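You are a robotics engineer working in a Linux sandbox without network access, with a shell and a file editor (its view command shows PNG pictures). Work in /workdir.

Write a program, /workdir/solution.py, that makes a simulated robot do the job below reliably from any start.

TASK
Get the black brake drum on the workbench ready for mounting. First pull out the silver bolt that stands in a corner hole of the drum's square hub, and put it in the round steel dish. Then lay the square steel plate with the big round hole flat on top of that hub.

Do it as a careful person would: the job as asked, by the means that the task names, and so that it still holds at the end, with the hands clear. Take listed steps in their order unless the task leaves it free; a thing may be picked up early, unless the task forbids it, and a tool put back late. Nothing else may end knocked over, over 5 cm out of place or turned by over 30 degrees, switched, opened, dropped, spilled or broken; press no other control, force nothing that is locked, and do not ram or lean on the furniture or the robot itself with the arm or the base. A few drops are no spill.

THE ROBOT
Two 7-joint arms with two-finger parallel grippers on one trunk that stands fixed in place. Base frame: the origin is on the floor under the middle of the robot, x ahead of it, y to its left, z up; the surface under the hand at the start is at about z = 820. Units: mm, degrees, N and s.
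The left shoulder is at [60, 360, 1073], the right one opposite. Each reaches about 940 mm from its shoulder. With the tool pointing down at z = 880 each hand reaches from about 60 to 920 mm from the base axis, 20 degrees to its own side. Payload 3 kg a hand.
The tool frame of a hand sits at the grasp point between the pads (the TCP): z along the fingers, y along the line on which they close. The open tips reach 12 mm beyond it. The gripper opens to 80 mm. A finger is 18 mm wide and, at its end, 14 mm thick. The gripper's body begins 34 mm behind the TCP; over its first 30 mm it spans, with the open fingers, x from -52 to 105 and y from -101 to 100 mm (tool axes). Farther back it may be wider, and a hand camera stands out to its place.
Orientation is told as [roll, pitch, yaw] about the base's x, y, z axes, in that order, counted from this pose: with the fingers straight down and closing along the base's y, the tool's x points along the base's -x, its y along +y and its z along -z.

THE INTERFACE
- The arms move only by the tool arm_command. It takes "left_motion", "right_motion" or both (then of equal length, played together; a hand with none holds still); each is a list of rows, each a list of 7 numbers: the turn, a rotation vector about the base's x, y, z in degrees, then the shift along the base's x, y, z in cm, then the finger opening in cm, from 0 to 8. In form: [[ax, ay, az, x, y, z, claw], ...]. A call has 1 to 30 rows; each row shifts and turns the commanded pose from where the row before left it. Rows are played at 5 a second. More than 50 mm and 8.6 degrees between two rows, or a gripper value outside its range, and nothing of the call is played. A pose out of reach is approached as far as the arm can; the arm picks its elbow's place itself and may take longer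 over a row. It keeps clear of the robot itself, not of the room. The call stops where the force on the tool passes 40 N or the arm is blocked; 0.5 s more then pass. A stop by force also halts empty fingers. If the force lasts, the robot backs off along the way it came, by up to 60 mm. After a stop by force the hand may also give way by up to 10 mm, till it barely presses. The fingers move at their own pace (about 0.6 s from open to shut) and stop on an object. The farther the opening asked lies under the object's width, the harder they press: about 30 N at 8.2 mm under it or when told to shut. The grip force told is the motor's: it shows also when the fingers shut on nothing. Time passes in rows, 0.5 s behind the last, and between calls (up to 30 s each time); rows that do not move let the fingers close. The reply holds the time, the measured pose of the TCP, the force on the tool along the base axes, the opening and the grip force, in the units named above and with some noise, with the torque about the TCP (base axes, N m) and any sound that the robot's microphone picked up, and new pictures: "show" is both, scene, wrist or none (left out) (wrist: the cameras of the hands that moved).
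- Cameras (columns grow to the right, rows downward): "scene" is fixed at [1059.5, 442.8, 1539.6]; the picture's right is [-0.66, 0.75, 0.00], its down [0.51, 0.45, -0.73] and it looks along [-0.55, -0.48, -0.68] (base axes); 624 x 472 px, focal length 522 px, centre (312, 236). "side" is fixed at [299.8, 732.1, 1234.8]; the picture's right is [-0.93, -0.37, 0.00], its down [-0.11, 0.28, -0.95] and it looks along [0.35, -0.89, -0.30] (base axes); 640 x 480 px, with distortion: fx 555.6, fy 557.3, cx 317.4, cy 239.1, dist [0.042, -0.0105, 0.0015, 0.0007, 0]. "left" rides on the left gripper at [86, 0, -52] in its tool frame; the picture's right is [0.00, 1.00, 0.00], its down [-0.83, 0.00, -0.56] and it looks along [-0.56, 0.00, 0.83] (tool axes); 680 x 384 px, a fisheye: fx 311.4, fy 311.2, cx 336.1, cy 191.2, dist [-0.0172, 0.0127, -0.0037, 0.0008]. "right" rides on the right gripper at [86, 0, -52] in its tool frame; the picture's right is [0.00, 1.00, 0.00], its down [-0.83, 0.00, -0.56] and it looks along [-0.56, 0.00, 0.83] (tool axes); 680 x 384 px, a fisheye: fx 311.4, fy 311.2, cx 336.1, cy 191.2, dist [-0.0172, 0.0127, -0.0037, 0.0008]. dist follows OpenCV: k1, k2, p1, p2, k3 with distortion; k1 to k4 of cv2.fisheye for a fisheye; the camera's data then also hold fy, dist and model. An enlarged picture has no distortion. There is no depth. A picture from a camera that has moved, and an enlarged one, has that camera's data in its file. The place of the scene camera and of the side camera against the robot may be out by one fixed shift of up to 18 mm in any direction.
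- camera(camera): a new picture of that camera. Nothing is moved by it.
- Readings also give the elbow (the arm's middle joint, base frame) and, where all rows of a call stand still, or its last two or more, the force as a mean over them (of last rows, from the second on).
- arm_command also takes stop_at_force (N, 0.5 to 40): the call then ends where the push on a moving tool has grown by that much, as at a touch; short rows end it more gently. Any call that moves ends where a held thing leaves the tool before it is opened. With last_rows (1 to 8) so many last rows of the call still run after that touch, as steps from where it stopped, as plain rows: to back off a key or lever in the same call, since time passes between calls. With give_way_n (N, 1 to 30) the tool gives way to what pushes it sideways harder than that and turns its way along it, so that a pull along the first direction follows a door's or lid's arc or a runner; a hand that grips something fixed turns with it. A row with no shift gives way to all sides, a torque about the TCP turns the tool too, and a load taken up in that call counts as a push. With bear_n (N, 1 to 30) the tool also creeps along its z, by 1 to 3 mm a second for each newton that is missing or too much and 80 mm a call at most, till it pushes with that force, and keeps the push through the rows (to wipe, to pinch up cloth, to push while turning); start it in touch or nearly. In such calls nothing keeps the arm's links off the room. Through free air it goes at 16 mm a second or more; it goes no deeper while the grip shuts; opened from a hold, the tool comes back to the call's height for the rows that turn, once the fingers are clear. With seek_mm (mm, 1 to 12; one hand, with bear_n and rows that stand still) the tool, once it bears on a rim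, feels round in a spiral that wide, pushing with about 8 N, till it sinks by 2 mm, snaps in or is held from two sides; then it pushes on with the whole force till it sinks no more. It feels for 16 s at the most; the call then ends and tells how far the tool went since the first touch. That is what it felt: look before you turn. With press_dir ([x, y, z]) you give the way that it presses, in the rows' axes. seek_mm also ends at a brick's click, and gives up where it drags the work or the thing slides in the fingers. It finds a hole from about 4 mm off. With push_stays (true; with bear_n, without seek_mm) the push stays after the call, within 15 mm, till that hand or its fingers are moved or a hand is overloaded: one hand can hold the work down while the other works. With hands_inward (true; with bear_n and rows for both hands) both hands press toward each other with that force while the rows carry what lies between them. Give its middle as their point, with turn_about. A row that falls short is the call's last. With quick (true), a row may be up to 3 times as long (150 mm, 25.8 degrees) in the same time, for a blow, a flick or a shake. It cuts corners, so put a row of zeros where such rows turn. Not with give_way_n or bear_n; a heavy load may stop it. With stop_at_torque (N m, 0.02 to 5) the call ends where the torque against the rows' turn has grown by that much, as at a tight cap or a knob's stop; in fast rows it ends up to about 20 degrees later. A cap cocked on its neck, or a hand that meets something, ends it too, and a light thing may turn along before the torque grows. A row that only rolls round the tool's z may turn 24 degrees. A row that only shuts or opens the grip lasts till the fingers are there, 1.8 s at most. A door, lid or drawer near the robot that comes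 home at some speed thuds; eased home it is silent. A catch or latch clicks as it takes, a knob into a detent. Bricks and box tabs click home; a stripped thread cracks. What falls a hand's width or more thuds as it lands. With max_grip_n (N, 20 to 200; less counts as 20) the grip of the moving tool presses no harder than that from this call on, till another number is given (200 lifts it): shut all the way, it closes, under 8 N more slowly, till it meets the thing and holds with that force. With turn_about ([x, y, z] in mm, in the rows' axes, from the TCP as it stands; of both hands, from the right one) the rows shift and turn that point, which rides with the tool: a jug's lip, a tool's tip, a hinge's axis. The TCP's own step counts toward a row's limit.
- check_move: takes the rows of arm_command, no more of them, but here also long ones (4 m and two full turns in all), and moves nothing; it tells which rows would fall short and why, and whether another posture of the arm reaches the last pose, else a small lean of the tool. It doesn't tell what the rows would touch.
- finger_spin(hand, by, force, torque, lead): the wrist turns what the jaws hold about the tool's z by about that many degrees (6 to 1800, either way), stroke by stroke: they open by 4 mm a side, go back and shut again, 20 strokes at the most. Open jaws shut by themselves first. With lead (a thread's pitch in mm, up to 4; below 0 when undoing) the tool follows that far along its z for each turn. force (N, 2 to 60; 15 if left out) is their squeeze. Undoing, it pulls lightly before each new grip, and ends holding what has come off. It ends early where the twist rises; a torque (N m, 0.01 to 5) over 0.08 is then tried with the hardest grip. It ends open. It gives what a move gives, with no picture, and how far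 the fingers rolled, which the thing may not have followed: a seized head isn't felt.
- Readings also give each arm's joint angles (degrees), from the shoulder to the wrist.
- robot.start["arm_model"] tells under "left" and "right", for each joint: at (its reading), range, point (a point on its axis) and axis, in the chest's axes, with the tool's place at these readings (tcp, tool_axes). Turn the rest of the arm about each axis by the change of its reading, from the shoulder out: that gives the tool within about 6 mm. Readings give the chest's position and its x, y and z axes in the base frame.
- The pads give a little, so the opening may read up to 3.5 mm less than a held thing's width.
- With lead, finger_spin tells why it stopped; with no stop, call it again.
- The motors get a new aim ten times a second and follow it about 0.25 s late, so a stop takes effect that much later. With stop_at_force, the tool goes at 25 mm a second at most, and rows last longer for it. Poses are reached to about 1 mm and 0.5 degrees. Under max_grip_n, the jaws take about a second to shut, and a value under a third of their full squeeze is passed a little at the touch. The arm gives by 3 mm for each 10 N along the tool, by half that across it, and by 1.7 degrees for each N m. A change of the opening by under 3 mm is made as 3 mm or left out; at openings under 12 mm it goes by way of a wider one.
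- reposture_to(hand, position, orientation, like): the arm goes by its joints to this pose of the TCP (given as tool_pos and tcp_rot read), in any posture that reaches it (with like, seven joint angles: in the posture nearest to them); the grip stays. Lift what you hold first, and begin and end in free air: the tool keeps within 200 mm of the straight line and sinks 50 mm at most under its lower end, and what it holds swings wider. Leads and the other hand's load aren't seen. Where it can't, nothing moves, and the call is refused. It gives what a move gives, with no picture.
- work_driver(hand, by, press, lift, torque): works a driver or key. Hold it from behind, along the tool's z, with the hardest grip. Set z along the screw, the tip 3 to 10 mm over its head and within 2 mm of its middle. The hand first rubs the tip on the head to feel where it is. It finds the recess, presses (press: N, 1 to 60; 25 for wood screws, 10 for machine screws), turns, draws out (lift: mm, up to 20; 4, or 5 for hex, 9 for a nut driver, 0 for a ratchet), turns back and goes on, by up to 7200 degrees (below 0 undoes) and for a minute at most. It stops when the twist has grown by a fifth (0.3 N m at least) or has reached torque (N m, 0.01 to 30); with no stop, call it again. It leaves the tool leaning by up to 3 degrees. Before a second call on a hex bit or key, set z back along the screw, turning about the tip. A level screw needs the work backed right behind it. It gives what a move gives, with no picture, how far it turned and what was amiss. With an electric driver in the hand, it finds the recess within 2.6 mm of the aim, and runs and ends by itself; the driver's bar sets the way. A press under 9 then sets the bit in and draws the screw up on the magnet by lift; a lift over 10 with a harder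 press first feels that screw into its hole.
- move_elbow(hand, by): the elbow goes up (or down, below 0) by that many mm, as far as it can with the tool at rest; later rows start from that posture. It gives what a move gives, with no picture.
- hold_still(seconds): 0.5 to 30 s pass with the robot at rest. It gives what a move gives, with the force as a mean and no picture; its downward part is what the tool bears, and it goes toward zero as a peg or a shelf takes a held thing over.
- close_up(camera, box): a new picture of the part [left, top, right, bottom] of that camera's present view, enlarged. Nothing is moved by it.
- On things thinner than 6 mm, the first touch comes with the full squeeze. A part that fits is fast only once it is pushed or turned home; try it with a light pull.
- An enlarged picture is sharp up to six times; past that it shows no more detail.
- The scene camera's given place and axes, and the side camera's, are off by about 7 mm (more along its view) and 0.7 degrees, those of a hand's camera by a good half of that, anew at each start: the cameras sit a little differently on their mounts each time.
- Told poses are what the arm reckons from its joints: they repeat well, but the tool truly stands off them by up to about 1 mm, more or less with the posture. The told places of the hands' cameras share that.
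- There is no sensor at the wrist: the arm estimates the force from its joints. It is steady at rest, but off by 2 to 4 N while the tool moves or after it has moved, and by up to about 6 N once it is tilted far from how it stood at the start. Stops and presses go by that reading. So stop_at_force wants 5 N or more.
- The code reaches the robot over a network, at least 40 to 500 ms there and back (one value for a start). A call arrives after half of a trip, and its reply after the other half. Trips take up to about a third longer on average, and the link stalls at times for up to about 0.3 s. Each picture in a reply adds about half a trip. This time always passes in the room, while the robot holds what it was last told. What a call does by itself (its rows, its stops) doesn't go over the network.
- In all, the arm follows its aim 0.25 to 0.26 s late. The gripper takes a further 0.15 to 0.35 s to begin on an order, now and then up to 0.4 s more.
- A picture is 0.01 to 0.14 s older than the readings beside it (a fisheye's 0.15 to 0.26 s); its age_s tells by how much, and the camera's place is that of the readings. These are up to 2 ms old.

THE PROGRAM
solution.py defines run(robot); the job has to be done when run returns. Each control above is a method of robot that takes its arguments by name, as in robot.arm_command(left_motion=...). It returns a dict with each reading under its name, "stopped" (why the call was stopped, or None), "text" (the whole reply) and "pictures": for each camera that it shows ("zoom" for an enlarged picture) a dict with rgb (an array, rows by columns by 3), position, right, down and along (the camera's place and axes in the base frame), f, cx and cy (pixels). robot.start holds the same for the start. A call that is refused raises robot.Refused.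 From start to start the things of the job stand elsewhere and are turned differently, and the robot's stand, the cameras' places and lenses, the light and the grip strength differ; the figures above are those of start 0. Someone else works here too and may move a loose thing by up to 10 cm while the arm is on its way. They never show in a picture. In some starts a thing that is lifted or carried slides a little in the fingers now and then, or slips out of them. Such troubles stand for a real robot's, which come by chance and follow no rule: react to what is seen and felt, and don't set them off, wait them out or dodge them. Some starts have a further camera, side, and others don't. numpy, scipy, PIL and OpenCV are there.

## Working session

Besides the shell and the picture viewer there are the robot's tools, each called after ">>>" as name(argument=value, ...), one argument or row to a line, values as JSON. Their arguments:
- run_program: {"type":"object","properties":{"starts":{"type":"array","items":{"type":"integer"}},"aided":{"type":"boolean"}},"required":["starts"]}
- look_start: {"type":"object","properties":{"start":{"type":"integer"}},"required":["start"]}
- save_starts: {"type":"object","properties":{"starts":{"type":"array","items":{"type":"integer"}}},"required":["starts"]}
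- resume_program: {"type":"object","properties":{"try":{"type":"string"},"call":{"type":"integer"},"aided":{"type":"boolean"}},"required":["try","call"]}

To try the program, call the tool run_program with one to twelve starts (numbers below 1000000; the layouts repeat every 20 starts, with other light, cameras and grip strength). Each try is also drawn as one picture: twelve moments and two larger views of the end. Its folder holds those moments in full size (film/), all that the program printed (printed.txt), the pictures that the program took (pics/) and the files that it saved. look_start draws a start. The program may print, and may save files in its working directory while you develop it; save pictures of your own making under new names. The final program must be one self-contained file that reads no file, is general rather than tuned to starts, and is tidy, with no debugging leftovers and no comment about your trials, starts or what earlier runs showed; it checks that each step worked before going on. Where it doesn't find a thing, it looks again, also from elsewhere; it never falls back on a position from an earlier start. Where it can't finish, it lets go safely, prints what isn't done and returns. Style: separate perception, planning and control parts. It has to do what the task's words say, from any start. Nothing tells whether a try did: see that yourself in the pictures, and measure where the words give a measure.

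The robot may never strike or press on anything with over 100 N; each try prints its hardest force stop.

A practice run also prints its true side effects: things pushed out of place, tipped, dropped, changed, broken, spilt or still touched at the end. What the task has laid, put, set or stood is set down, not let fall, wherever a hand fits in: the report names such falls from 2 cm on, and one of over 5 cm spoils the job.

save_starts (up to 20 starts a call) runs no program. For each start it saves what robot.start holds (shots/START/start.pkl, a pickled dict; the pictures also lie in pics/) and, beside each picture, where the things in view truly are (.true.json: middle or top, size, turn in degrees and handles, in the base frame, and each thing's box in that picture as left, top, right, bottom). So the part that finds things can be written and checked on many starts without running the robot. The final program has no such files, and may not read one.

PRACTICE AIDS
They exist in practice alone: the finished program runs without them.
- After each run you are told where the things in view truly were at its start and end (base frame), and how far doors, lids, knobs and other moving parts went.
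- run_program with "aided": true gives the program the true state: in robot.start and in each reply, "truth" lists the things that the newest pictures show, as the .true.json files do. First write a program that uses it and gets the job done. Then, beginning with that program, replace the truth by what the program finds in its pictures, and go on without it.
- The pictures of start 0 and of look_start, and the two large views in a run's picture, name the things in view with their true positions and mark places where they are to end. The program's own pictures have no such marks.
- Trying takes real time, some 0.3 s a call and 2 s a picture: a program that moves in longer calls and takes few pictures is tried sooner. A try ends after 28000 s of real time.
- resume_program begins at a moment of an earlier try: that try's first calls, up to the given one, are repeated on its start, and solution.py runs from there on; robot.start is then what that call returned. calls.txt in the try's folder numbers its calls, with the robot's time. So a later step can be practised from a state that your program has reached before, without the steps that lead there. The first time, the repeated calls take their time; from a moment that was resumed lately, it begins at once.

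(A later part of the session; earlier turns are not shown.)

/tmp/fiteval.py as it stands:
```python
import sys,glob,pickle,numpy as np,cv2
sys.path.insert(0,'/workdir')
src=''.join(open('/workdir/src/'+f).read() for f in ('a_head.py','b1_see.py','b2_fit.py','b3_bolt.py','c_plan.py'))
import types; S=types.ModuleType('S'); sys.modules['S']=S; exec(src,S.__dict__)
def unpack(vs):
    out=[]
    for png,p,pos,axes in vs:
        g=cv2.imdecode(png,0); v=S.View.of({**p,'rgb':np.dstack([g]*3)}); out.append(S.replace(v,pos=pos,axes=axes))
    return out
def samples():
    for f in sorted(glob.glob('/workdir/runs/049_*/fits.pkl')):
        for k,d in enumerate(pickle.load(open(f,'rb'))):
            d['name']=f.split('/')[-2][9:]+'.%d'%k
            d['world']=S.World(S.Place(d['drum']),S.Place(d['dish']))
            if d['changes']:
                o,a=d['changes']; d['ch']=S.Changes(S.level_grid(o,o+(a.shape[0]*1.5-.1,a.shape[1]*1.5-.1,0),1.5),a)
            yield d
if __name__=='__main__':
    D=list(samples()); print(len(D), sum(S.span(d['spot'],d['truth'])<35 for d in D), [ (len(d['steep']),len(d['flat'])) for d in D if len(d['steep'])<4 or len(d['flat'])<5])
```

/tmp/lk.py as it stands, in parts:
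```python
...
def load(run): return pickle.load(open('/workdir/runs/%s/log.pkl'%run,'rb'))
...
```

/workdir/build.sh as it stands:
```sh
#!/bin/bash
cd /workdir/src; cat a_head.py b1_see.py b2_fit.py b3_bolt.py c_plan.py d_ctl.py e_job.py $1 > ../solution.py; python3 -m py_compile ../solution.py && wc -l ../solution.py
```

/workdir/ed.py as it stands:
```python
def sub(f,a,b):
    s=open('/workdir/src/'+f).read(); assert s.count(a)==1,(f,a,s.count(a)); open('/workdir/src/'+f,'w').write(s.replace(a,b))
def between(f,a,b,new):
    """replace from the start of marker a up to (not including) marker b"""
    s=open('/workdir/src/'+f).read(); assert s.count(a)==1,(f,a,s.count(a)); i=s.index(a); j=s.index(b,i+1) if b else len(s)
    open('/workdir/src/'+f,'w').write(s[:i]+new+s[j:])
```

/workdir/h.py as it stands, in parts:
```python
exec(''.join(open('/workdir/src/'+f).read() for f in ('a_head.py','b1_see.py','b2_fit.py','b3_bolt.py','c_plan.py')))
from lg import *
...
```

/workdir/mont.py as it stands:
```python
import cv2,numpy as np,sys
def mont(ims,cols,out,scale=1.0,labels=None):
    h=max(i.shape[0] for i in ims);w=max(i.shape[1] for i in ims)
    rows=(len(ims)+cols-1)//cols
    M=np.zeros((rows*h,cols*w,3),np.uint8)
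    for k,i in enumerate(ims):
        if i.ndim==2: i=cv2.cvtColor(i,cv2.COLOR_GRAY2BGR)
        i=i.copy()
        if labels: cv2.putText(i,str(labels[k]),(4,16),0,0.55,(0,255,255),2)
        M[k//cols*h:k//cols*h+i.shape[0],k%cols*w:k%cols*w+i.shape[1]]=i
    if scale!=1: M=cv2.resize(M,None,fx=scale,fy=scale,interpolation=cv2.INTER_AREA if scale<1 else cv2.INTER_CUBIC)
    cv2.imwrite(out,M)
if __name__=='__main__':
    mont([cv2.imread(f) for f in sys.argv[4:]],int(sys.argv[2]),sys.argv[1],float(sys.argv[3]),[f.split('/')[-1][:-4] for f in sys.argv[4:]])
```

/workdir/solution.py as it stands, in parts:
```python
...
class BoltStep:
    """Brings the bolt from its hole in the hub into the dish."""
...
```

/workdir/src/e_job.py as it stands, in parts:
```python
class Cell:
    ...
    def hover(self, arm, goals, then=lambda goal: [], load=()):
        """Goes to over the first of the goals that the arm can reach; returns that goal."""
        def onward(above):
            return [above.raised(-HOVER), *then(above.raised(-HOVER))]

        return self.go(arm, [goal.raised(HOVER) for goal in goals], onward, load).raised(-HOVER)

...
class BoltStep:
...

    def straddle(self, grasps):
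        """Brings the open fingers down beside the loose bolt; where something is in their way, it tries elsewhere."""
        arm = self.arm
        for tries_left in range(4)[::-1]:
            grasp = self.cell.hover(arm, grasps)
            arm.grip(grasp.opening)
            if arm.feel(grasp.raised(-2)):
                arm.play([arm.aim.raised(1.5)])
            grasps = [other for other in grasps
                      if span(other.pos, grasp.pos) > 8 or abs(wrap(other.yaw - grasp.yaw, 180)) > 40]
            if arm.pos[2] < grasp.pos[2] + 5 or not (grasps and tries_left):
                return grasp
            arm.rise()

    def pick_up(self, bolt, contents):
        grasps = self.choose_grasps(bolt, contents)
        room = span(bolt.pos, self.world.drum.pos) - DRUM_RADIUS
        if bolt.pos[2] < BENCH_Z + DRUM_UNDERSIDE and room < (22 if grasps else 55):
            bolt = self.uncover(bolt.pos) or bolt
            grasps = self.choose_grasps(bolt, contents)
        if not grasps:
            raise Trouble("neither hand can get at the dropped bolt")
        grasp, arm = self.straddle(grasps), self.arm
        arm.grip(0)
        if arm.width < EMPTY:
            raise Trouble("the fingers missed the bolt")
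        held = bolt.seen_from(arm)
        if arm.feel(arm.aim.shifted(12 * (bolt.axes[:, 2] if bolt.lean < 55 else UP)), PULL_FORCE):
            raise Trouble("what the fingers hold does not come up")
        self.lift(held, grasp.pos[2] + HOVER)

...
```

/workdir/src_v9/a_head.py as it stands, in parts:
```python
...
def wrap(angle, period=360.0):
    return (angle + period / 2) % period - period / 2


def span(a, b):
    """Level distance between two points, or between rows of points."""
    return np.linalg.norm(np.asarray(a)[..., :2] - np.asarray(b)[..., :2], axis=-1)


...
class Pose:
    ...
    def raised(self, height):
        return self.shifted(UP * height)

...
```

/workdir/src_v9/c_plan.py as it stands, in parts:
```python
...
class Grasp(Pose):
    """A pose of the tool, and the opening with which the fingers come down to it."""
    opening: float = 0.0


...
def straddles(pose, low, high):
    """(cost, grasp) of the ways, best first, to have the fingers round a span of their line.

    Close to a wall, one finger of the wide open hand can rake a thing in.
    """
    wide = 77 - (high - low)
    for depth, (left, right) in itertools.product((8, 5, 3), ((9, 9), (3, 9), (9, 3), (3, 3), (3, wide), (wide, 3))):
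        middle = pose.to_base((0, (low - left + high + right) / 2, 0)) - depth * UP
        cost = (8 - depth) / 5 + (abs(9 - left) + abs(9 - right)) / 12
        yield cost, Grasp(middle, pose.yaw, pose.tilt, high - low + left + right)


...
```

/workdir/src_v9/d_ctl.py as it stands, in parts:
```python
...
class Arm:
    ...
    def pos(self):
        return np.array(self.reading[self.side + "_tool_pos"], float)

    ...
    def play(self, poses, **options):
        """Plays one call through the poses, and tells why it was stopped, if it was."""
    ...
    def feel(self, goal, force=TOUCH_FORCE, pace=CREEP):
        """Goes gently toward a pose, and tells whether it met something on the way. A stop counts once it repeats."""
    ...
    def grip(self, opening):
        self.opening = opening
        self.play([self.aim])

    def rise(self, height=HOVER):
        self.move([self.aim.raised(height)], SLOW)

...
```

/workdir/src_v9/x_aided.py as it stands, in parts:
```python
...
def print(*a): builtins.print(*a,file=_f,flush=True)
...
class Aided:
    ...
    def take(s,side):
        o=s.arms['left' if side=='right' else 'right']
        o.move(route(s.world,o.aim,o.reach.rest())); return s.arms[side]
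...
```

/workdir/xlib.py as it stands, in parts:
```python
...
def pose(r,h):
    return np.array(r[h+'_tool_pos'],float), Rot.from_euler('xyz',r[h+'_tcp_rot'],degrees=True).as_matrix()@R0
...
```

```bash
cd /workdir && python3 - <<'EOF'
from ed import sub, between
sub('c_plan.py', '''    """A pose of the tool, and the opening with which the fingers come down to it."""
    opening: float = 0.0
''', '''    """A pose of the tool, the opening with which the fingers come down to it, and the width of what they take."""
    opening: float = 0.0
    width: float = 0.0
''')
sub('c_plan.py', "Grasp(middle, pose.yaw, pose.tilt, high - low + left + right)", "Grasp(middle, pose.yaw, pose.tilt, high - low + left + right, high - low)")
between('e_job.py', '    def straddle(self, grasps):', '    def pick_up(self, bolt, contents):', '''    def take_hold(self, grasps):
        """Shuts the fingers on the loose bolt, and returns the grasp. Where another thing is in their way, or comes
        between them, it tries elsewhere."""
        arm = self.arm
        for tries_left in range(4)[::-1]:
            grasp = self.cell.hover(arm, grasps)
            arm.grip(grasp.opening)
            if arm.feel(grasp.raised(-2)):
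                arm.play([arm.aim.raised(1.5)])
            grasps = [other for other in grasps
                      if span(other.pos, grasp.pos) > 8 or abs(wrap(other.yaw - grasp.yaw, 180)) > 40]
            is_last = not (grasps and tries_left)
            if arm.pos[2] < grasp.pos[2] + 5 or is_last:
                arm.grip(0)
                if arm.width < grasp.width + 2 or is_last:
                    return grasp
                arm.grip(grasp.opening)
            arm.rise()

''')
sub('e_job.py', '''        grasp, arm = self.straddle(grasps), self.arm
        arm.grip(0)
''', '''        grasp, arm = self.take_hold(grasps), self.arm
''')
EOF
grep -n "def take_hold" -A 40 src/e_job.py; grep -n straddle src/x_*.py; cat src/x_trace.py; grep -n "def shifted" -B3 -A12 src/c_plan.py src/a_head.py | head -50
```

```text
395:    def take_hold(self, grasps):
396-        """Shuts the fingers on the loose bolt, and returns the grasp. Where another thing is in their way, or comes
397-        between them, it tries elsewhere."""
398-        arm = self.arm
399-        for tries_left in range(4)[::-1]:
400-            grasp = self.cell.hover(arm, grasps)
401-            arm.grip(grasp.opening)
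402-            if arm.feel(grasp.raised(-2)):
403-                arm.play([arm.aim.raised(1.5)])
404-            grasps = [other for other in grasps
405-                      if span(other.pos, grasp.pos) > 8 or abs(wrap(other.yaw - grasp.yaw, 180)) > 40]
406-            is_last = not (grasps and tries_left)
407-            if arm.pos[2] < grasp.pos[2] + 5 or is_last:
408-                arm.grip(0)
409-                if arm.width < grasp.width + 2 or is_last:
410-                    return grasp
411-                arm.grip(grasp.opening)
412-            arm.rise()
413-
414-    def pick_up(self, bolt, contents):
415-        grasps = self.choose_grasps(bolt, contents)
416-        room = span(bolt.pos, self.world.drum.pos) - DRUM_RADIUS
417-        if bolt.pos[2] < BENCH_Z + DRUM_UNDERSIDE and room < (22 if grasps else 55):
418-            bolt = self.uncover(bolt.pos) or bolt
419-            grasps = self.choose_grasps(bolt, contents)
420-        if not grasps:
421-            raise Trouble("neither hand can get at the dropped bolt")
422-        grasp, arm = self.take_hold(grasps), self.arm
423-        if arm.width < EMPTY:
424-            raise Trouble("the fingers missed the bolt")
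425-        held = bolt.seen_from(arm)
426-        if arm.feel(arm.aim.shifted(12 * (bolt.axes[:, 2] if bolt.lean < 55 else UP)), PULL_FORCE):
427-            raise Trouble("what the fingers hold does not come up")
428-        self.lift(held, grasp.pos[2] + HOVER)
429-
430-    def lay_in_dish(self):
431-        arm, world = self.arm, self.world
432-        contents = self.chart_dish()
433-        laying = self.cell.hover(arm, bolt_layings(arm.reach, world, arm.holds, arm.width + RELEASE, contents))
434-        laying = laying.shifted(self.cell.confirm(arm, DISH))
435-        arm.feel(laying.raised(-4))

_insp = BoltStep.inspect
def _t2(self):
    for n, kw, r in self.cell.robot.log[::-1]:
        T = [] if isinstance(r, str) else r.get('truth') or []; T = T['things'] if isinstance(T, dict) else T
        for t in T:
            if 'silver' in t['name']: return np.array(t['centre'])
def _inspect(self, spot, changes=None):
    n0 = len(self.cell.robot.log)
    b = _insp(self, spot, changes); t = _t2(self)
    nv = sum(n == 'camera' for n, kw, r in self.cell.robot.log[n0:])
    if t is None or span(spot, t) < 50 or b.score > .38:
        print('insp v%d r%.0f s%.2f l%.0f' % (nv, span(b.pos, self.world.drum.pos), b.score, b.lean), '' if t is None else 'err %.0f tr %.0f' % (np.linalg.norm(b.pos - t), span(t, self.world.drum.pos)))
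    return b
BoltStep.inspect = _inspect
_sd = Cell.slide_drum
def _slide(self, arm, shifts):
    p = self.world.drum
    _sd(self, arm, shifts)
    print('slid', arm.side, np.round(shifts - p.pos), '->', np.round(self.world.drum.pos - p.pos), 'yaw %.0f' % (self.world.drum.yaw - p.yaw))
Cell.slide_drum = _slide
src/a_head.py-98-    def to_base(self, points):
src/a_head.py-99-        return self.pos + np.asarray(points) @ self.axes.T
src/a_head.py-100-
src/a_head.py:101:    def shifted(self, shift):
src/a_head.py-102-        return replace(self, pos=self.pos + shift)
src/a_head.py-103-
src/a_head.py-104-    def raised(self, height):
src/a_head.py-105-        return self.shifted(UP * height)
src/a_head.py-106-
src/a_head.py-107-    def at_height(self, z):
src/a_head.py-108-        return self.raised(z - self.pos[2])
src/a_head.py-109-
src/a_head.py-110-    def swung(self, centre, degrees):
src/a_head.py-111-        """This pose turned about the upright line through a point."""
src/a_head.py-112-        return Pose(centre + turn("z", degrees) @ (self.pos - centre), self.yaw + degrees, self.tilt)
src/a_head.py-113-
```

```bash
cd /workdir && cat >> src/x_trace.py <<'EOF'
_th = BoltStep.take_hold
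def _take(self, grasps):
    n0 = len(self.cell.robot.log)
    g = _th(self, grasps)
    shuts = [r[self.arm.side + '_width'] for n, kw, r in self.cell.robot.log[n0:] if n == 'arm_command' and not isinstance(r, str)
             and len(list(kw.values())[0]) == 1 and list(kw.values())[0][0][6] == 0]
    print('hold exp %.0f' % g.width, shuts)
    return g
BoltStep.take_hold = _take
EOF
./build.sh "x_trace.py x_dev.py" && python3 -c "import ast;ast.parse(open('solution.py').read())" && echo ok
```

```text
2169 ../solution.py
ok
```

>>> run_program(
  starts=[760905],
  aided=true,
)

```text
start 760905: the program ran to its end; ended at 236 s after 145 calls; force stops 0; side effects: none; picture: runs/070_start760905/film.png
truly, at the start (base frame, mm): silver flange bolt middle [711.0, -111.0, 939.0], turned -138.0 degrees; steel parts dish middle [532.0, 21.0, 841.0], turned 123.0 degrees; steel setting plate middle [842.0, 377.0, 825.0], turned 160.0 degrees; right brake drum middle [759.0, -116.0, 888.0], turned -137.0 degrees; washer middle [520.0, -17.0, 835.0], turned 118.0 degrees; nut middle [521.0, 16.0, 838.0], turned -172.0 degrees; nut middle [561.0, 9.0, 838.0], turned 128.0 degrees; washer middle [495.0, 35.0, 835.0], turned 118.0 degrees; nut middle [544.0, 51.0, 838.0], turned 158.0 degrees
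truly, at the end (base frame, mm): silver flange bolt middle [526.0, 64.0, 842.0], turned 109.0 degrees; steel parts dish middle [532.0, 21.0, 841.0], turned 123.0 degrees; steel setting plate middle [760.0, -116.0, 947.0], turned -143.0 degrees; right brake drum middle [759.0, -116.0, 888.0], turned -137.0 degrees
[72 115s] insp v4 r295 s0.68 l80 err 1 tr 295
```

```bash
cd /workdir && ./build.sh "x_drop.py x_trace.py x_dev.py"
```

```text
2199 ../solution.py
```

>>> run_program(
  starts=[5,25,45,1,2,3,7,9,12,14],
  aided=true,
)

```text
start 5: the program ran to its end; ended at 455 s after 254 calls; force stops 0; side effects: drum right bolt1 was dropped, not set down; silver flange bolt was let fall 11 cm into its place; picture: runs/071_start5/film.png
truly, at the start (base frame, mm): silver flange bolt middle [711.0, -111.0, 939.0], turned -138.0 degrees; steel parts dish middle [532.0, 21.0, 841.0], turned 123.0 degrees; steel setting plate middle [842.0, 377.0, 825.0], turned 160.0 degrees; right brake drum middle [759.0, -116.0, 888.0], turned -137.0 degrees; washer middle [520.0, -17.0, 835.0], turned 118.0 degrees; nut middle [544.0, 51.0, 838.0], turned 158.0 degrees; washer middle [495.0, 35.0, 835.0], turned 118.0 degrees; nut middle [521.0, 16.0, 838.0], turned -172.0 degrees; nut middle [561.0, 9.0, 838.0], turned 128.0 degrees
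truly, at the end (base frame, mm): silver flange bolt middle [559.0, 25.0, 842.0], turned 87.0 degrees; steel parts dish middle [532.0, 21.0, 841.0], turned 123.0 degrees; steel setting plate middle [842.0, 377.0, 825.0], turned 160.0 degrees; right brake drum middle [759.0, -116.0, 888.0], turned -137.0 degrees
[47 82s] Trouble: drop 7.
[90 144s] insp v4 r184 s0.74 l70 err 2 tr 183
[99 171s] hold exp 39 [19.1]
[105 186s] Trouble: drop 13.
[148 247s] insp v4 r245 s0.67 l80 err 1 tr 244
[189 323s] insp v9 r249 s0.52 l80 err 2 tr 249
[206 370s] hold exp 21 [19.6]
[252 447s] insp v9 r245 s0.59 l80 err 1 tr 244

start 25: the program ran to its end; ended at 348 s after 199 calls; force stops 1, the hardest at 40 N; side effects: drum right bolt1 was dropped, not set down; silver flange bolt was let fall 9 cm into its place; picture: runs/071_start25/film.png
truly, at the start (base frame, mm): silver flange bolt middle [711.0, -111.0, 939.0], turned -138.0 degrees; steel parts dish middle [532.0, 21.0, 841.0], turned 123.0 degrees; steel setting plate middle [842.0, 377.0, 825.0], turned 160.0 degrees; right brake drum middle [759.0, -116.0, 888.0], turned -137.0 degrees; nut middle [544.0, 51.0, 838.0], turned 158.0 degrees; washer middle [495.0, 35.0, 835.0], turned 118.0 degrees; nut middle [521.0, 16.0, 838.0], turned -172.0 degrees; nut middle [561.0, 9.0, 838.0], turned 128.0 degrees; washer middle [520.0, -17.0, 835.0], turned 118.0 degrees
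truly, at the end (base frame, mm): silver flange bolt middle [548.0, 29.0, 842.0], turned 135.0 degrees; steel parts dish middle [532.0, 21.0, 841.0], turned 123.0 degrees; steel setting plate middle [842.0, 377.0, 825.0], turned 160.0 degrees; right brake drum middle [759.0, -116.0, 888.0], turned -137.0 degrees
[47 79s] Trouble: drop 10.
[90 139s] insp v4 r157 s0.64 l70 err 3 tr 156
[99 162s] hold exp 15 [7.8]
[105 175s] Trouble: drop 16.
[148 233s] insp v4 r255 s0.69 l90 err 1 tr 253
[166 282s] hold exp 24 [20.0]
[196 336s] insp v4 r257 s0.66 l80 err 1 tr 256

start 45: the program ran to its end; ended at 334 s after 208 calls; force stops 0; side effects: none; picture: runs/071_start45/film.png
truly, at the start (base frame, mm): silver flange bolt middle [711.0, -111.0, 939.0], turned -138.0 degrees; steel parts dish middle [532.0, 21.0, 841.0], turned 123.0 degrees; steel setting plate middle [842.0, 377.0, 825.0], turned 160.0 degrees; right brake drum middle [759.0, -116.0, 888.0], turned -137.0 degrees; washer middle [520.0, -17.0, 835.0], turned 118.0 degrees; nut middle [561.0, 9.0, 838.0], turned 128.0 degrees; nut middle [521.0, 16.0, 838.0], turned -172.0 degrees; crumpled paper ball middle [706.0, -426.0, 846.0], turned -135.0 degrees; nut middle [544.0, 51.0, 838.0], turned 158.0 degrees; washer middle [495.0, 35.0, 835.0], turned 118.0 degrees
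truly, at the end (base frame, mm): silver flange bolt middle [560.0, 29.0, 842.0], turned -91.0 degrees; steel parts dish middle [532.0, 21.0, 841.0], turned 123.0 degrees; steel setting plate middle [842.0, 377.0, 825.0], turned 160.0 degrees; right brake drum middle [759.0, -116.0, 888.0], turned -137.0 degrees
[49 77s] Trouble: drop 4.
[92 130s] insp v4 r234 s0.69 l80 err 1 tr 234
[101 159s] hold exp 10 [7.8]
[108 175s] Trouble: drop 11.
[166 249s] insp v9 r207 s0.58 l80 err 2 tr 206
[174 269s] hold exp 21 [19.2]
[205 323s] insp v4 r245 s0.61 l70 err 2 tr 247

start 1: the program ran to its end; ended at 344 s after 206 calls; force stops 0; side effects: none; picture: runs/071_start1/film.png
truly, at the start (base frame, mm): silver flange bolt middle [750.0, -296.0, 939.0], turned 159.0 degrees; steel parts dish middle [438.0, -69.0, 841.0], turned 86.0 degrees; steel setting plate middle [697.0, 173.0, 825.0], turned -58.0 degrees; right brake drum middle [767.0, -342.0, 888.0], turned 159.0 degrees; nut middle [466.0, -53.0, 838.0], turned 121.0 degrees; washer middle [417.0, -36.0, 835.0], turned 81.0 degrees; nut middle [427.0, -67.0, 838.0], turned 151.0 degrees; nut middle [454.0, -97.0, 838.0], turned 91.0 degrees; washer middle [406.0, -93.0, 835.0], turned 81.0 degrees
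truly, at the end (base frame, mm): silver flange bolt middle [464.0, -78.0, 842.0], turned -100.0 degrees; steel parts dish middle [437.0, -67.0, 841.0], turned 88.0 degrees; steel setting plate middle [697.0, 173.0, 825.0], turned -58.0 degrees; right brake drum middle [767.0, -341.0, 888.0], turned 159.0 degrees
[50 84s] Trouble: drop 10.
[108 160s] insp v9 r343 s0.53 l80 err 1 tr 343
[118 196s] hold exp 10 [7.8]
[122 201s] Trouble: the right arm was stopped (stopped in row 2 (right hand): the held thing left the tool).
[165 260s] insp v4 r333 s0.64 l80 err 2 tr 334
[174 292s] hold exp 21 [19.5]
[203 332s] insp v4 r402 s0.71 l80 err 1 tr 401

start 2: the program ran to its end; ended at 698 s after 369 calls; force stops 2, the hardest at 40 N; side effects: drum right bolt1 was dropped, not set down; silver flange bolt was let fall 11 cm into its place; picture: runs/071_start2/film.png
truly, at the start (base frame, mm): silver flange bolt middle [708.0, -89.0, 939.0], turned -135.0 degrees; steel parts dish middle [504.0, -182.0, 841.0], turned -162.0 degrees; steel setting plate middle [663.0, 197.0, 825.0], turned 66.0 degrees; right brake drum middle [757.0, -92.0, 888.0], turned -135.0 degrees; nut middle [507.0, -193.0, 838.0], turned -97.0 degrees; washer middle [481.0, -214.0, 835.0], turned -167.0 degrees; nut middle [479.0, -162.0, 838.0], turned -127.0 degrees; washer middle [538.0, -203.0, 835.0], turned -167.0 degrees; nut middle [524.0, -157.0, 838.0], turned -157.0 degrees
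truly, at the end (base frame, mm): silver flange bolt middle [537.0, -174.0, 842.0], turned -131.0 degrees; steel parts dish middle [504.0, -182.0, 841.0], turned -162.0 degrees; steel setting plate middle [663.0, 197.0, 825.0], turned 66.0 degrees; right brake drum middle [759.0, -97.0, 888.0], turned -138.0 degrees
[47 91s] Trouble: drop 1.
[90 161s] insp v4 r73 s0.37 l80 err 61 tr 54
[132 239s] insp v9 r77 s0.39 l180 err 1 tr 76
[184 331s] insp v4 r50 s0.34 l170 err 45 tr 76
[200 380s] hold exp 21 [28.3, 19.5]
[205 395s] Trouble: drop 13.
[248 464s] insp v4 r138 s0.67 l80 err 1 tr 138
[274 522s] slid right [ 47 -31   0.] -> [ 45 -29   0.] yaw -3
[286 540s] insp v4 r178 s0.71 l80 err 1 tr 177
[314 596s] hold exp 10 [7.8]
[342 640s] insp v4 r270 s0.63 l80 err 1 tr 269
[367 692s] slid right [-45  29   0.] -> [-43  25   0.] yaw 0

start 3: the program ran to its end; ended at 390 s after 201 calls; force stops 0; side effects: drum right bolt1 was dropped, not set down; silver flange bolt was let fall 11 cm into its place; picture: runs/071_start3/film.png
truly, at the start (base frame, mm): silver flange bolt middle [725.0, 99.0, 939.0], turned 41.0 degrees; steel parts dish middle [610.0, -292.0, 841.0], turned 102.0 degrees; steel setting plate middle [892.0, 365.0, 825.0], turned -91.0 degrees; right brake drum middle [676.0, 105.0, 888.0], turned 41.0 degrees; nut middle [633.0, -269.0, 838.0], turned 137.0 degrees; nut middle [598.0, -293.0, 838.0], turned 167.0 degrees; washer middle [581.0, -265.0, 835.0], turned 97.0 degrees; nut middle [633.0, -314.0, 838.0], turned 107.0 degrees; washer middle [586.0, -323.0, 835.0], turned 97.0 degrees; crumpled paper ball middle [742.0, -461.0, 846.0], turned -135.0 degrees
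truly, at the end (base frame, mm): silver flange bolt middle [636.0, -287.0, 842.0], turned -114.0 degrees; steel parts dish middle [610.0, -292.0, 841.0], turned 102.0 degrees; steel setting plate middle [892.0, 365.0, 825.0], turned -91.0 degrees; right brake drum middle [677.0, 105.0, 888.0], turned 41.0 degrees
[48 94s] Trouble: drop 12.
[91 166s] insp v4 r294 s0.66 l80 err 1 tr 294
[100 190s] hold exp 10 [7.7]
[107 210s] Trouble: drop 15.
[165 303s] insp v9 r370 s0.47 l100 err 1 tr 370
[172 339s] hold exp 10 [7.7]
[198 379s] insp v4 r395 s0.63 l80 err 1 tr 394

start 7: the program ran to its end; ended at 393 s after 232 calls; force stops 0; side effects: none; picture: runs/071_start7/film.png
truly, at the start (base frame, mm): silver flange bolt middle [773.0, -121.0, 939.0], turned 134.0 degrees; steel parts dish middle [406.0, -182.0, 841.0], turned 83.0 degrees; steel setting plate middle [632.0, 107.0, 825.0], turned 38.0 degrees; right brake drum middle [770.0, -170.0, 888.0], turned 135.0 degrees; nut middle [420.0, -211.0, 838.0], turned 88.0 degrees; nut middle [435.0, -168.0, 838.0], turned 118.0 degrees; nut middle [394.0, -180.0, 838.0], turned 148.0 degrees; washer middle [373.0, -204.0, 835.0], turned 78.0 degrees; washer middle [387.0, -148.0, 835.0], turned 78.0 degrees; crumpled paper ball middle [671.0, -532.0, 846.0], turned -135.0 degrees
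truly, at the end (base frame, mm): silver flange bolt middle [392.0, -151.0, 843.0], turned 84.0 degrees; steel parts dish middle [406.0, -182.0, 841.0], turned 83.0 degrees; steel setting plate middle [632.0, 107.0, 825.0], turned 38.0 degrees; right brake drum middle [770.0, -170.0, 888.0], turned 135.0 degrees
[48 81s] Trouble: drop 14.
[91 140s] insp v4 r231 s0.67 l80 err 1 tr 230
[101 169s] hold exp 10 [7.8]
[107 182s] Trouble: drop 14.
[150 239s] insp v4 r332 s0.67 l70 err 2 tr 332
[190 302s] insp v9 r339 s0.57 l80 err 1 tr 340
[199 341s] hold exp 21 [13.9]
[229 381s] insp v4 r378 s0.61 l90 err 1 tr 379

start 9: the program ran to its end; ended at 356 s after 218 calls; force stops 0; side effects: none; picture: runs/071_start9/film.png
truly, at the start (base frame, mm): silver flange bolt middle [662.0, -101.0, 939.0], turned -152.0 degrees; steel parts dish middle [357.0, -103.0, 841.0], turned -92.0 degrees; steel setting plate middle [336.0, 136.0, 825.0], turned 94.0 degrees; right brake drum middle [708.0, -118.0, 888.0], turned -152.0 degrees; sponge middle [560.0, 180.0, 836.0]; yellow flange bolt middle [612.0, 315.0, 840.0], turned 21.0 degrees; yellow flange bolt middle [600.0, 350.0, 840.0], turned -16.0 degrees; crumpled paper ball middle [801.0, -352.0, 846.0], turned -90.0 degrees; yellow flange bolt middle [612.0, 385.0, 840.0], turned -53.0 degrees; washer middle [388.0, -79.0, 835.0], turned -97.0 degrees; yellow flange bolt middle [600.0, 420.0, 840.0], turned -90.0 degrees; nut middle [340.0, -76.0, 838.0], turned -87.0 degrees; nut middle [369.0, -104.0, 838.0], turned -27.0 degrees; washer middle [379.0, -136.0, 835.0], turned -97.0 degrees
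truly, at the end (base frame, mm): silver flange bolt middle [330.0, -98.0, 842.0], turned 97.0 degrees; steel parts dish middle [357.0, -103.0, 841.0], turned -92.0 degrees; steel setting plate middle [336.0, 136.0, 825.0], turned 94.0 degrees; right brake drum middle [708.0, -118.0, 888.0], turned -152.0 degrees
[47 81s] Trouble: drop 5.
[105 161s] insp v9 r154 s0.56 l80 err 2 tr 153
[113 179s] hold exp 21 [16.0]
[119 193s] Trouble: drop 17.
[177 271s] insp v9 r325 s0.53 l80 err 1 tr 325
[186 306s] hold exp 21 [22.0]
[215 344s] insp v4 r379 s0.61 l80 err 1 tr 378

start 12: the program ran to its end; ended at 443 s after 253 calls; force stops 0; side effects: drum right bolt1 was dropped, not set down; silver flange bolt was let fall 9 cm into its place; picture: runs/071_start12/film.png
truly, at the start (base frame, mm): silver flange bolt middle [697.0, -85.0, 939.0], turned -166.0 degrees; steel parts dish middle [451.0, -344.0, 841.0], turned 99.0 degrees; steel setting plate middle [559.0, 365.0, 825.0], turned 43.0 degrees; right brake drum middle [738.0, -113.0, 888.0], turned -166.0 degrees; sponge middle [710.0, 230.0, 836.0]; nut middle [475.0, -322.0, 838.0], turned 134.0 degrees; yellow flange bolt middle [762.0, 365.0, 840.0], turned 21.0 degrees; nut middle [473.0, -368.0, 838.0], turned 104.0 degrees; nut middle [439.0, -345.0, 838.0], turned 164.0 degrees; yellow flange bolt middle [750.0, 400.0, 840.0], turned -16.0 degrees; washer middle [423.0, -316.0, 835.0], turned 94.0 degrees; washer middle [425.0, -374.0, 835.0], turned 94.0 degrees; yellow flange bolt middle [762.0, 435.0, 840.0], turned -53.0 degrees; yellow flange bolt middle [750.0, 470.0, 840.0], turned -90.0 degrees
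truly, at the end (base frame, mm): silver flange bolt middle [483.0, -327.0, 842.0], turned -166.0 degrees; steel parts dish middle [451.0, -344.0, 841.0], turned 99.0 degrees; steel setting plate middle [559.0, 365.0, 825.0], turned 43.0 degrees; right brake drum middle [738.0, -113.0, 888.0], turned -166.0 degrees; washer middle [426.0, -374.0, 835.0], turned 94.0 degrees; nut middle [433.0, -347.0, 838.0], turned 167.0 degrees; nut middle [473.0, -368.0, 838.0], turned 104.0 degrees; nut middle [450.0, -341.0, 838.0], turned 139.0 degrees; washer middle [424.0, -316.0, 835.0], turned 94.0 degrees
[47 82s] Trouble: drop 0.
[105 164s] insp v9 r40 s0.50 l80 err 1 tr 40
[112 193s] hold exp 10 [7.8]
[117 203s] Trouble: drop 14.
[160 264s] insp v4 r323 s0.71 l80 err 2 tr 323
[186 312s] insp v4 r332 s0.70 l80 err 1 tr 332
[212 360s] insp v4 r341 s0.74 l80 err 1 tr 342
[221 390s] hold exp 10 [7.8]
[250 433s] insp v4 r334 s0.66 l80 err 2 tr 333

start 14: the program ran to its end; ended at 637 s after 402 calls; force stops 2, the hardest at 40 N; side effects: none; picture: runs/071_start14/film.png
truly, at the start (base frame, mm): silver flange bolt middle [654.0, -207.0, 939.0], turned -43.0 degrees; steel parts dish middle [414.0, 1.0, 841.0], turned 123.0 degrees; steel setting plate middle [868.0, 416.0, 825.0], turned 122.0 degrees; right brake drum middle [655.0, -158.0, 888.0], turned -43.0 degrees; sponge middle [877.0, 85.0, 836.0]; nut middle [426.0, 30.0, 838.0], turned 158.0 degrees; nut middle [443.0, -12.0, 838.0], turned 128.0 degrees
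truly, at the end (base frame, mm): silver flange bolt middle [411.0, 45.0, 842.0], turned -64.0 degrees; steel parts dish middle [414.0, 1.0, 841.0], turned 123.0 degrees; steel setting plate middle [868.0, 416.0, 825.0], turned 122.0 degrees; right brake drum middle [655.0, -159.0, 888.0], turned -50.0 degrees
[48 78s] Trouble: drop 8.
[106 149s] insp v9 r126 s0.46 l80 err 1 tr 125
[131 200s] slid right [ 52 -22   0.] -> [ 48 -19   0.] yaw -3
[143 215s] insp v4 r176 s0.69 l80 err 1 tr 175
[171 263s] hold exp 43 [41.3]
[177 277s] Trouble: drop 13.
[235 350s] insp v9 r292 s0.61 l180 err 1 tr 291
[260 390s] insp v4 r312 s0.60 l80 err 3 tr 312
[285 431s] insp v4 r320 s0.66 l80 err 1 tr 320
[310 472s] insp v4 r328 s0.67 l80 err 1 tr 329
[348 550s] hold exp 21 [24.6, 41.3, 16.0]
[375 586s] insp v4 r368 s0.77 l80 err 2 tr 367
[400 632s] slid right [-49  19   0.] -> [-49  17   0.] yaw -5
```

```bash
cd /workdir && ls runs/071_start5 runs/071_start2; grep -l "drop [0-9]" runs/*/printed.txt | sed 's/_start.*//' | uniq -c; grep -rl "let fall" runs/*/*.txt runs/*/*.json 2>/dev/null | head; cat /tmp/lk.py
```

```text
runs/071_start2:
calls.txt
film
film.png
log.pkl
pics
printed.txt
solution.py

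runs/071_start5:
calls.txt
film
film.png
log.pkl
pics
printed.txt
solution.py
      8 runs/019
      6 runs/021
      6 runs/022
     12 runs/047
     12 runs/057
     10 runs/071
import sys; sys.path.insert(0,'/tmp')
from fiteval import *
from mont import mont
def load(run): return pickle.load(open('/workdir/runs/%s/log.pkl'%run,'rb'))
def views(L,a,b):
    for i in range(a,b):
        n,kw,r=L[i]
        if isinstance(r,dict):
            for c,p in r.get('pictures',{}).items():
                if 'rgb' not in p: continue
                v=S.View.of({**p,'rgb':cv2.imdecode(p['rgb'],1)})
                if c in r['mounts']: v=v.remounted(r['mounts'][c])
                yield i,c,v
def crop(v,pt,half=70,K=2,gamma=0.6):
    im=v.picture['rgb'][...,::-1]; im=np.uint8(255*(im/255.)**gamma)
    q=v.project(np.array(pt,float))
    return cv2.resize(cv2.getRectSubPix(np.ascontiguousarray(im),(2*half,2*half),(float(q[0]),float(q[1]))),None,fx=K,fy=K,interpolation=cv2.INTER_CUBIC)
def truth(L,i,key):
    for n,kw,r in L[i::-1]:
        T=[] if isinstance(r,str) else r.get('truth') or []; T=T['things'] if isinstance(T,dict) else T
        for t in T:
            if key in t['name']: return np.array(t['centre'])
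```

```bash
cd /workdir && cat > /tmp/fall.py <<'EOF'
import sys,pickle,numpy as np
def tr(r,key):
    T=[] if isinstance(r,str) else r.get('truth') or []; T=T['things'] if isinstance(T,dict) else T
    for t in T:
        if key in t['name']: return np.array(t['centre'])
for run in sys.argv[1:]:
    L=pickle.load(open('/workdir/runs/%s/log.pkl'%run,'rb'))
    print('==',run)
    last=None;dish=None;w={'left':80,'right':80}
    for i,(n,kw,r) in enumerate(L):
        if isinstance(r,str): continue
        d=tr(r,'dish'); dish=d if d is not None else dish
        for s in w:
            if s+'_width' in r:
                if n=='arm_command' and s+'_motion' in kw:
                    o=[row[6] for row in kw[s+'_motion']]
                    if 3<w[s]<45 and w.get(s+'o',1)==0 and (max(o)>0): pass
                w[s]=r[s+'_width']
        b=tr(r,'silver')
        if b is not None and (last is None or np.linalg.norm(b-last)>6):
            print('  ',i,n,np.round(b),'d_dish %.0f'%np.linalg.norm((b-dish)[:2]),'w',w['left'],w['right']); last=b
EOF
python3 /tmp/fall.py 071_start5 071_start2 071_start3 071_start9 071_start7 071_start14
```

```text
== 071_start5
   0 start [ 711. -111.  939.] d_dish 222 w 80.0 80.0
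   42 arm_command [ 712. -111.  952.] d_dish 223 w 80.0 13.8
   45 arm_command [ 711. -112.  968.] d_dish 223 w 80.0 13.8
   46 arm_command [ 711. -112.  993.] d_dish 223 w 80.0 13.8
   47 arm_command [687.  53. 828.] d_dish 158 w 80.0 33.8
   100 arm_command [686.  57. 839.] d_dish 158 w 80.0 19.1
   101 arm_command [686.  57. 884.] d_dish 158 w 80.0 19.1
   103 arm_command [686.  57. 945.] d_dish 158 w 80.0 19.1
   104 arm_command [ 707. -111. 1012.] d_dish 219 w 80.0 19.1
   105 arm_command [568.  37. 842.] d_dish 39 w 80.0 39.1
   156 arm_command [559.  32. 843.] d_dish 29 w 80.0 0.0
   207 arm_command [558.  32. 850.] d_dish 28 w 80.0 19.6
   208 arm_command [559.  33. 896.] d_dish 30 w 80.0 19.6
   210 arm_command [558.  33. 905.] d_dish 29 w 80.0 19.6
   211 arm_command [554.  39. 962.] d_dish 28 w 80.0 19.6
   214 arm_command [554.  37. 934.] d_dish 27 w 80.0 19.6
   215 arm_command [559.  26. 906.] d_dish 27 w 80.0 19.6
   216 arm_command [559.  26. 897.] d_dish 27 w 80.0 19.6
   218 arm_command [559.  26. 850.] d_dish 27 w 80.0 19.6
   221 arm_command [559.  25. 842.] d_dish 27 w 80.0 30.6
== 071_start2
   0 start [708. -89. 939.] d_dish 224 w 80.0 80.0
   42 arm_command [709. -89. 952.] d_dish 225 w 80.0 13.9
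   45 arm_command [709. -90. 967.] d_dish 225 w 80.0 14.0
   46 arm_command [708. -90. 994.] d_dish 224 w 80.0 14.0
   47 arm_command [702. -92. 962.] d_dish 217 w 80.0 34.0
   106 arm_command [694. -47. 939.] d_dish 233 w 80.0 80.0
   201 arm_command [693. -50. 950.] d_dish 231 w 80.0 19.5
   202 arm_command [693. -49. 995.] d_dish 231 w 80.0 19.5
   204 arm_command [ 697.  -92. 1023.] d_dish 213 w 80.0 19.5
   205 arm_command [ 624. -133.  828.] d_dish 130 w 80.0 39.5
   315 arm_command [ 625. -132.  839.] d_dish 131 w 80.0 7.8
   316 arm_command [ 626. -132.  883.] d_dish 132 w 80.0 7.8
   318 arm_command [ 625. -132.  923.] d_dish 131 w 80.0 7.8
   319 arm_command [ 531. -171.  963.] d_dish 29 w 80.0 7.8
   322 arm_command [ 537. -174.  908.] d_dish 34 w 80.0 7.8
   323 arm_command [ 537. -173.  898.] d_dish 34 w 80.0 7.8
   325 arm_command [ 537. -173.  849.] d_dish 34 w 80.0 7.7
   328 arm_command [ 537. -174.  842.] d_dish 34 w 80.0 18.8
== 071_start3
   0 start [725.  99. 939.] d_dish 408 w 80.1 80.1
   43 arm_command [724.  99. 952.] d_dish 407 w 80.1 15.4
   46 arm_command [725.  98. 966.] d_dish 407 w 80.1 13.6
   47 arm_command [725.  98. 993.] d_dish 407 w 80.1 13.6
   48 arm_command [ 708. -188.  828.] d_dish 143 w 80.1 33.7
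   101 arm_command [ 708. -188.  841.] d_dish 143 w 80.1 7.7
   102 arm_command [ 708. -187.  882.] d_dish 144 w 80.1 7.7
   104 arm_command [ 708. -188.  902.] d_dish 143 w 80.1 7.7
   105 arm_command [715. -39. 959.] d_dish 274 w 80.1 7.7
   106 arm_command [ 727.  101. 1016.] d_dish 410 w 80.1 7.7
   107 arm_command [ 639. -263.  846.] d_dish 41 w 80.1 27.7
   173 arm_command [ 638. -261.  854.] d_dish 42 w 80.1 7.7
   174 arm_command [ 638. -261.  899.] d_dish 42 w 80.1 7.7
   176 arm_command [ 649. -286.  959.] d_dish 39 w 80.1 7.7
   179 arm_command [ 643. -290.  899.] d_dish 33 w 80.1 7.7
   181 arm_command [ 642. -290.  847.] d_dish 32 w 80.1 7.7
   184 arm_command [ 636. -287.  842.] d_dish 26 w 80.1 18.7
== 071_start9
   0 start [ 662. -101.  939.] d_dish 305 w 80.2 80.2
   42 arm_command [ 663. -101.  952.] d_dish 306 w 80.2 15.6
   45 arm_command [ 663. -101.  965.] d_dish 306 w 80.2 13.7
   46 arm_command [ 663. -101.  992.] d_dish 306 w 80.2 13.7
   47 arm_command [562. -72. 828.] d_dish 207 w 80.2 33.8
   114 arm_command [561. -77. 839.] d_dish 206 w 80.2 16.0
   115 arm_command [562. -77. 884.] d_dish 207 w 80.2 16.0
   117 arm_command [562. -76. 935.] d_dish 207 w 80.2 16.0
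   118 arm_command [ 685.  -97. 1013.] d_dish 328 w 80.2 16.0
   119 arm_command [386. -76. 843.] d_dish 40 w 80.2 36.1
   188 arm_command [387. -78. 854.] d_dish 39 w 80.2 19.4
   189 arm_command [387. -78. 895.] d_dish 39 w 80.2 19.4
   191 arm_command [387. -78. 905.] d_dish 39 w 80.2 19.4
   192 arm_command [373. -88. 964.] d_dish 22 w 80.2 19.4
   195 arm_command [ 327. -102.  907.] d_dish 30 w 80.2 19.4
   196 arm_command [ 326. -101.  897.] d_dish 31 w 80.2 19.4
   198 arm_command [ 326. -101.  849.] d_dish 31 w 80.2 19.4
   201 arm_command [330. -98. 842.] d_dish 27 w 80.2 30.4
== 071_start7
   0 start [ 773. -121.  939.] d_dish 372 w 79.9 79.9
   43 arm_command [ 773. -122.  952.] d_dish 372 w 79.9 15.6
   46 arm_command [ 773. -122.  967.] d_dish 372 w 79.9 15.3
   47 arm_command [ 773. -122.  994.] d_dish 372 w 79.9 15.3
   48 arm_command [ 540. -173.  828.] d_dish 134 w 79.9 35.4
   102 arm_command [ 539. -173.  841.] d_dish 133 w 79.9 7.8
   103 arm_command [ 540. -173.  881.] d_dish 134 w 79.9 7.8
   105 arm_command [ 539. -173.  941.] d_dish 133 w 79.9 7.8
   106 arm_command [ 772. -121. 1013.] d_dish 371 w 79.9 7.8
   107 arm_command [ 441. -213.  842.] d_dish 47 w 79.9 27.5
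   157 arm_command [ 432. -209.  843.] d_dish 37 w 79.9 0.0
   200 arm_command [ 436. -213.  855.] d_dish 43 w 79.9 13.9
   201 arm_command [ 436. -212.  900.] d_dish 42 w 79.9 13.9
   203 arm_command [ 436. -212.  910.] d_dish 42 w 79.9 13.9
   204 arm_command [ 404. -184.  965.] d_dish 3 w 79.9 13.9
   207 arm_command [ 392. -153.  909.] d_dish 32 w 79.9 13.9
   208 arm_command [ 392. -153.  898.] d_dish 32 w 79.9 13.9
   210 arm_command [ 392. -153.  844.] d_dish 32 w 79.9 13.9
== 071_start14
   0 start [ 654. -207.  939.] d_dish 318 w 80.0 80.0
   43 arm_command [ 655. -206.  952.] d_dish 318 w 80.0 14.1
   46 arm_command [ 654. -206.  966.] d_dish 317 w 80.0 14.1
   47 arm_command [ 654. -207.  993.] d_dish 318 w 80.0 14.1
   48 arm_command [ 530. -152.  828.] d_dish 192 w 80.0 34.2
   172 arm_command [ 529. -152.  839.] d_dish 191 w 80.0 41.3
   173 arm_command [ 529. -152.  883.] d_dish 191 w 80.0 41.3
   175 arm_command [ 529. -152.  953.] d_dish 191 w 80.0 41.3
   176 arm_command [ 655. -208. 1015.] d_dish 319 w 80.0 41.3
   177 arm_command [457. -22. 854.] d_dish 49 w 80.0 61.4
   242 arm_command [457. -11. 855.] d_dish 45 w 80.0 0.0
   243 arm_command [459.  16. 842.] d_dish 47 w 80.0 0.0
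   267 arm_command [451.  17. 842.] d_dish 40 w 80.0 0.0
   292 arm_command [442.  21. 842.] d_dish 34 w 80.0 0.0
   349 arm_command [440.  25. 855.] d_dish 35 w 80.0 16.0
   350 arm_command [440.  24. 891.] d_dish 35 w 80.0 16.0
   352 arm_command [440.  24. 900.] d_dish 35 w 80.0 16.0
   353 arm_command [444.  32. 956.] d_dish 43 w 80.0 16.0
   356 arm_command [410.  45. 898.] d_dish 44 w 80.0 16.0
   358 arm_command [411.  45. 843.] d_dish 44 w 80.0 16.0
```

```bash
cd /workdir && for d in runs/0[4-7]*; do if grep -q "left the tool\|slipped out" $d/printed.txt 2>/dev/null && ! grep -q "drop [0-9]\|placed, drum" $d/printed.txt; then echo -n "$(basename $d): "; grep -h "left the tool\|slipped out" $d/printed.txt | sed 's/.*in row \([0-9]*\).*/row\1/' | tr '\n' ' '; echo; fi; done; sed -n 38,56p runs/069_start760905/calls.txt | cut -c1-260
```

```text
041_start83: row8 
042_start103: Trouble: the bolt has slipped out. 
042_start118: row4 row17 row7 row6 
043_start118: row5 
046_start103: [43 64s] Trouble: the bolt has slipped out. 
046_start116: row9 row5 row1 
046_start118: row14 
051_start125: row4 
054_start133: row4 row12 
055_start133: row12 [95 164s] Trouble: the bolt has slipped out. 
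058_start15: row4 
059_start13: row11 
059_start14: row12 
062_start141: row4 
062_start144: row11 
062_start149: row1 
062_start150: Trouble: the bolt has slipped out. 
067_start167: row7 
068_start659784: row9 
068_start760905: row4 row6 
068_start92658: row18 
069_start760905: row12 
38 46.5 s arm_command
39 48.2 s arm_command
40 49.4 s arm_command
41 55.5 s arm_command
42 58.6 s arm_command
43 60.5 s arm_command
44 64.4 s arm_command
45 67.8 s arm_command
46 69.1 s arm_command
47 69.2 s check_move
48 72.0 s arm_command
49 72.8 s arm_command
50 73.9 s arm_command
51 75.9 s arm_command
52 77.6 s arm_command
53 77.7 s check_move
54 78.7 s arm_command
55 78.7 s camera
56 79.0 s check_move
```

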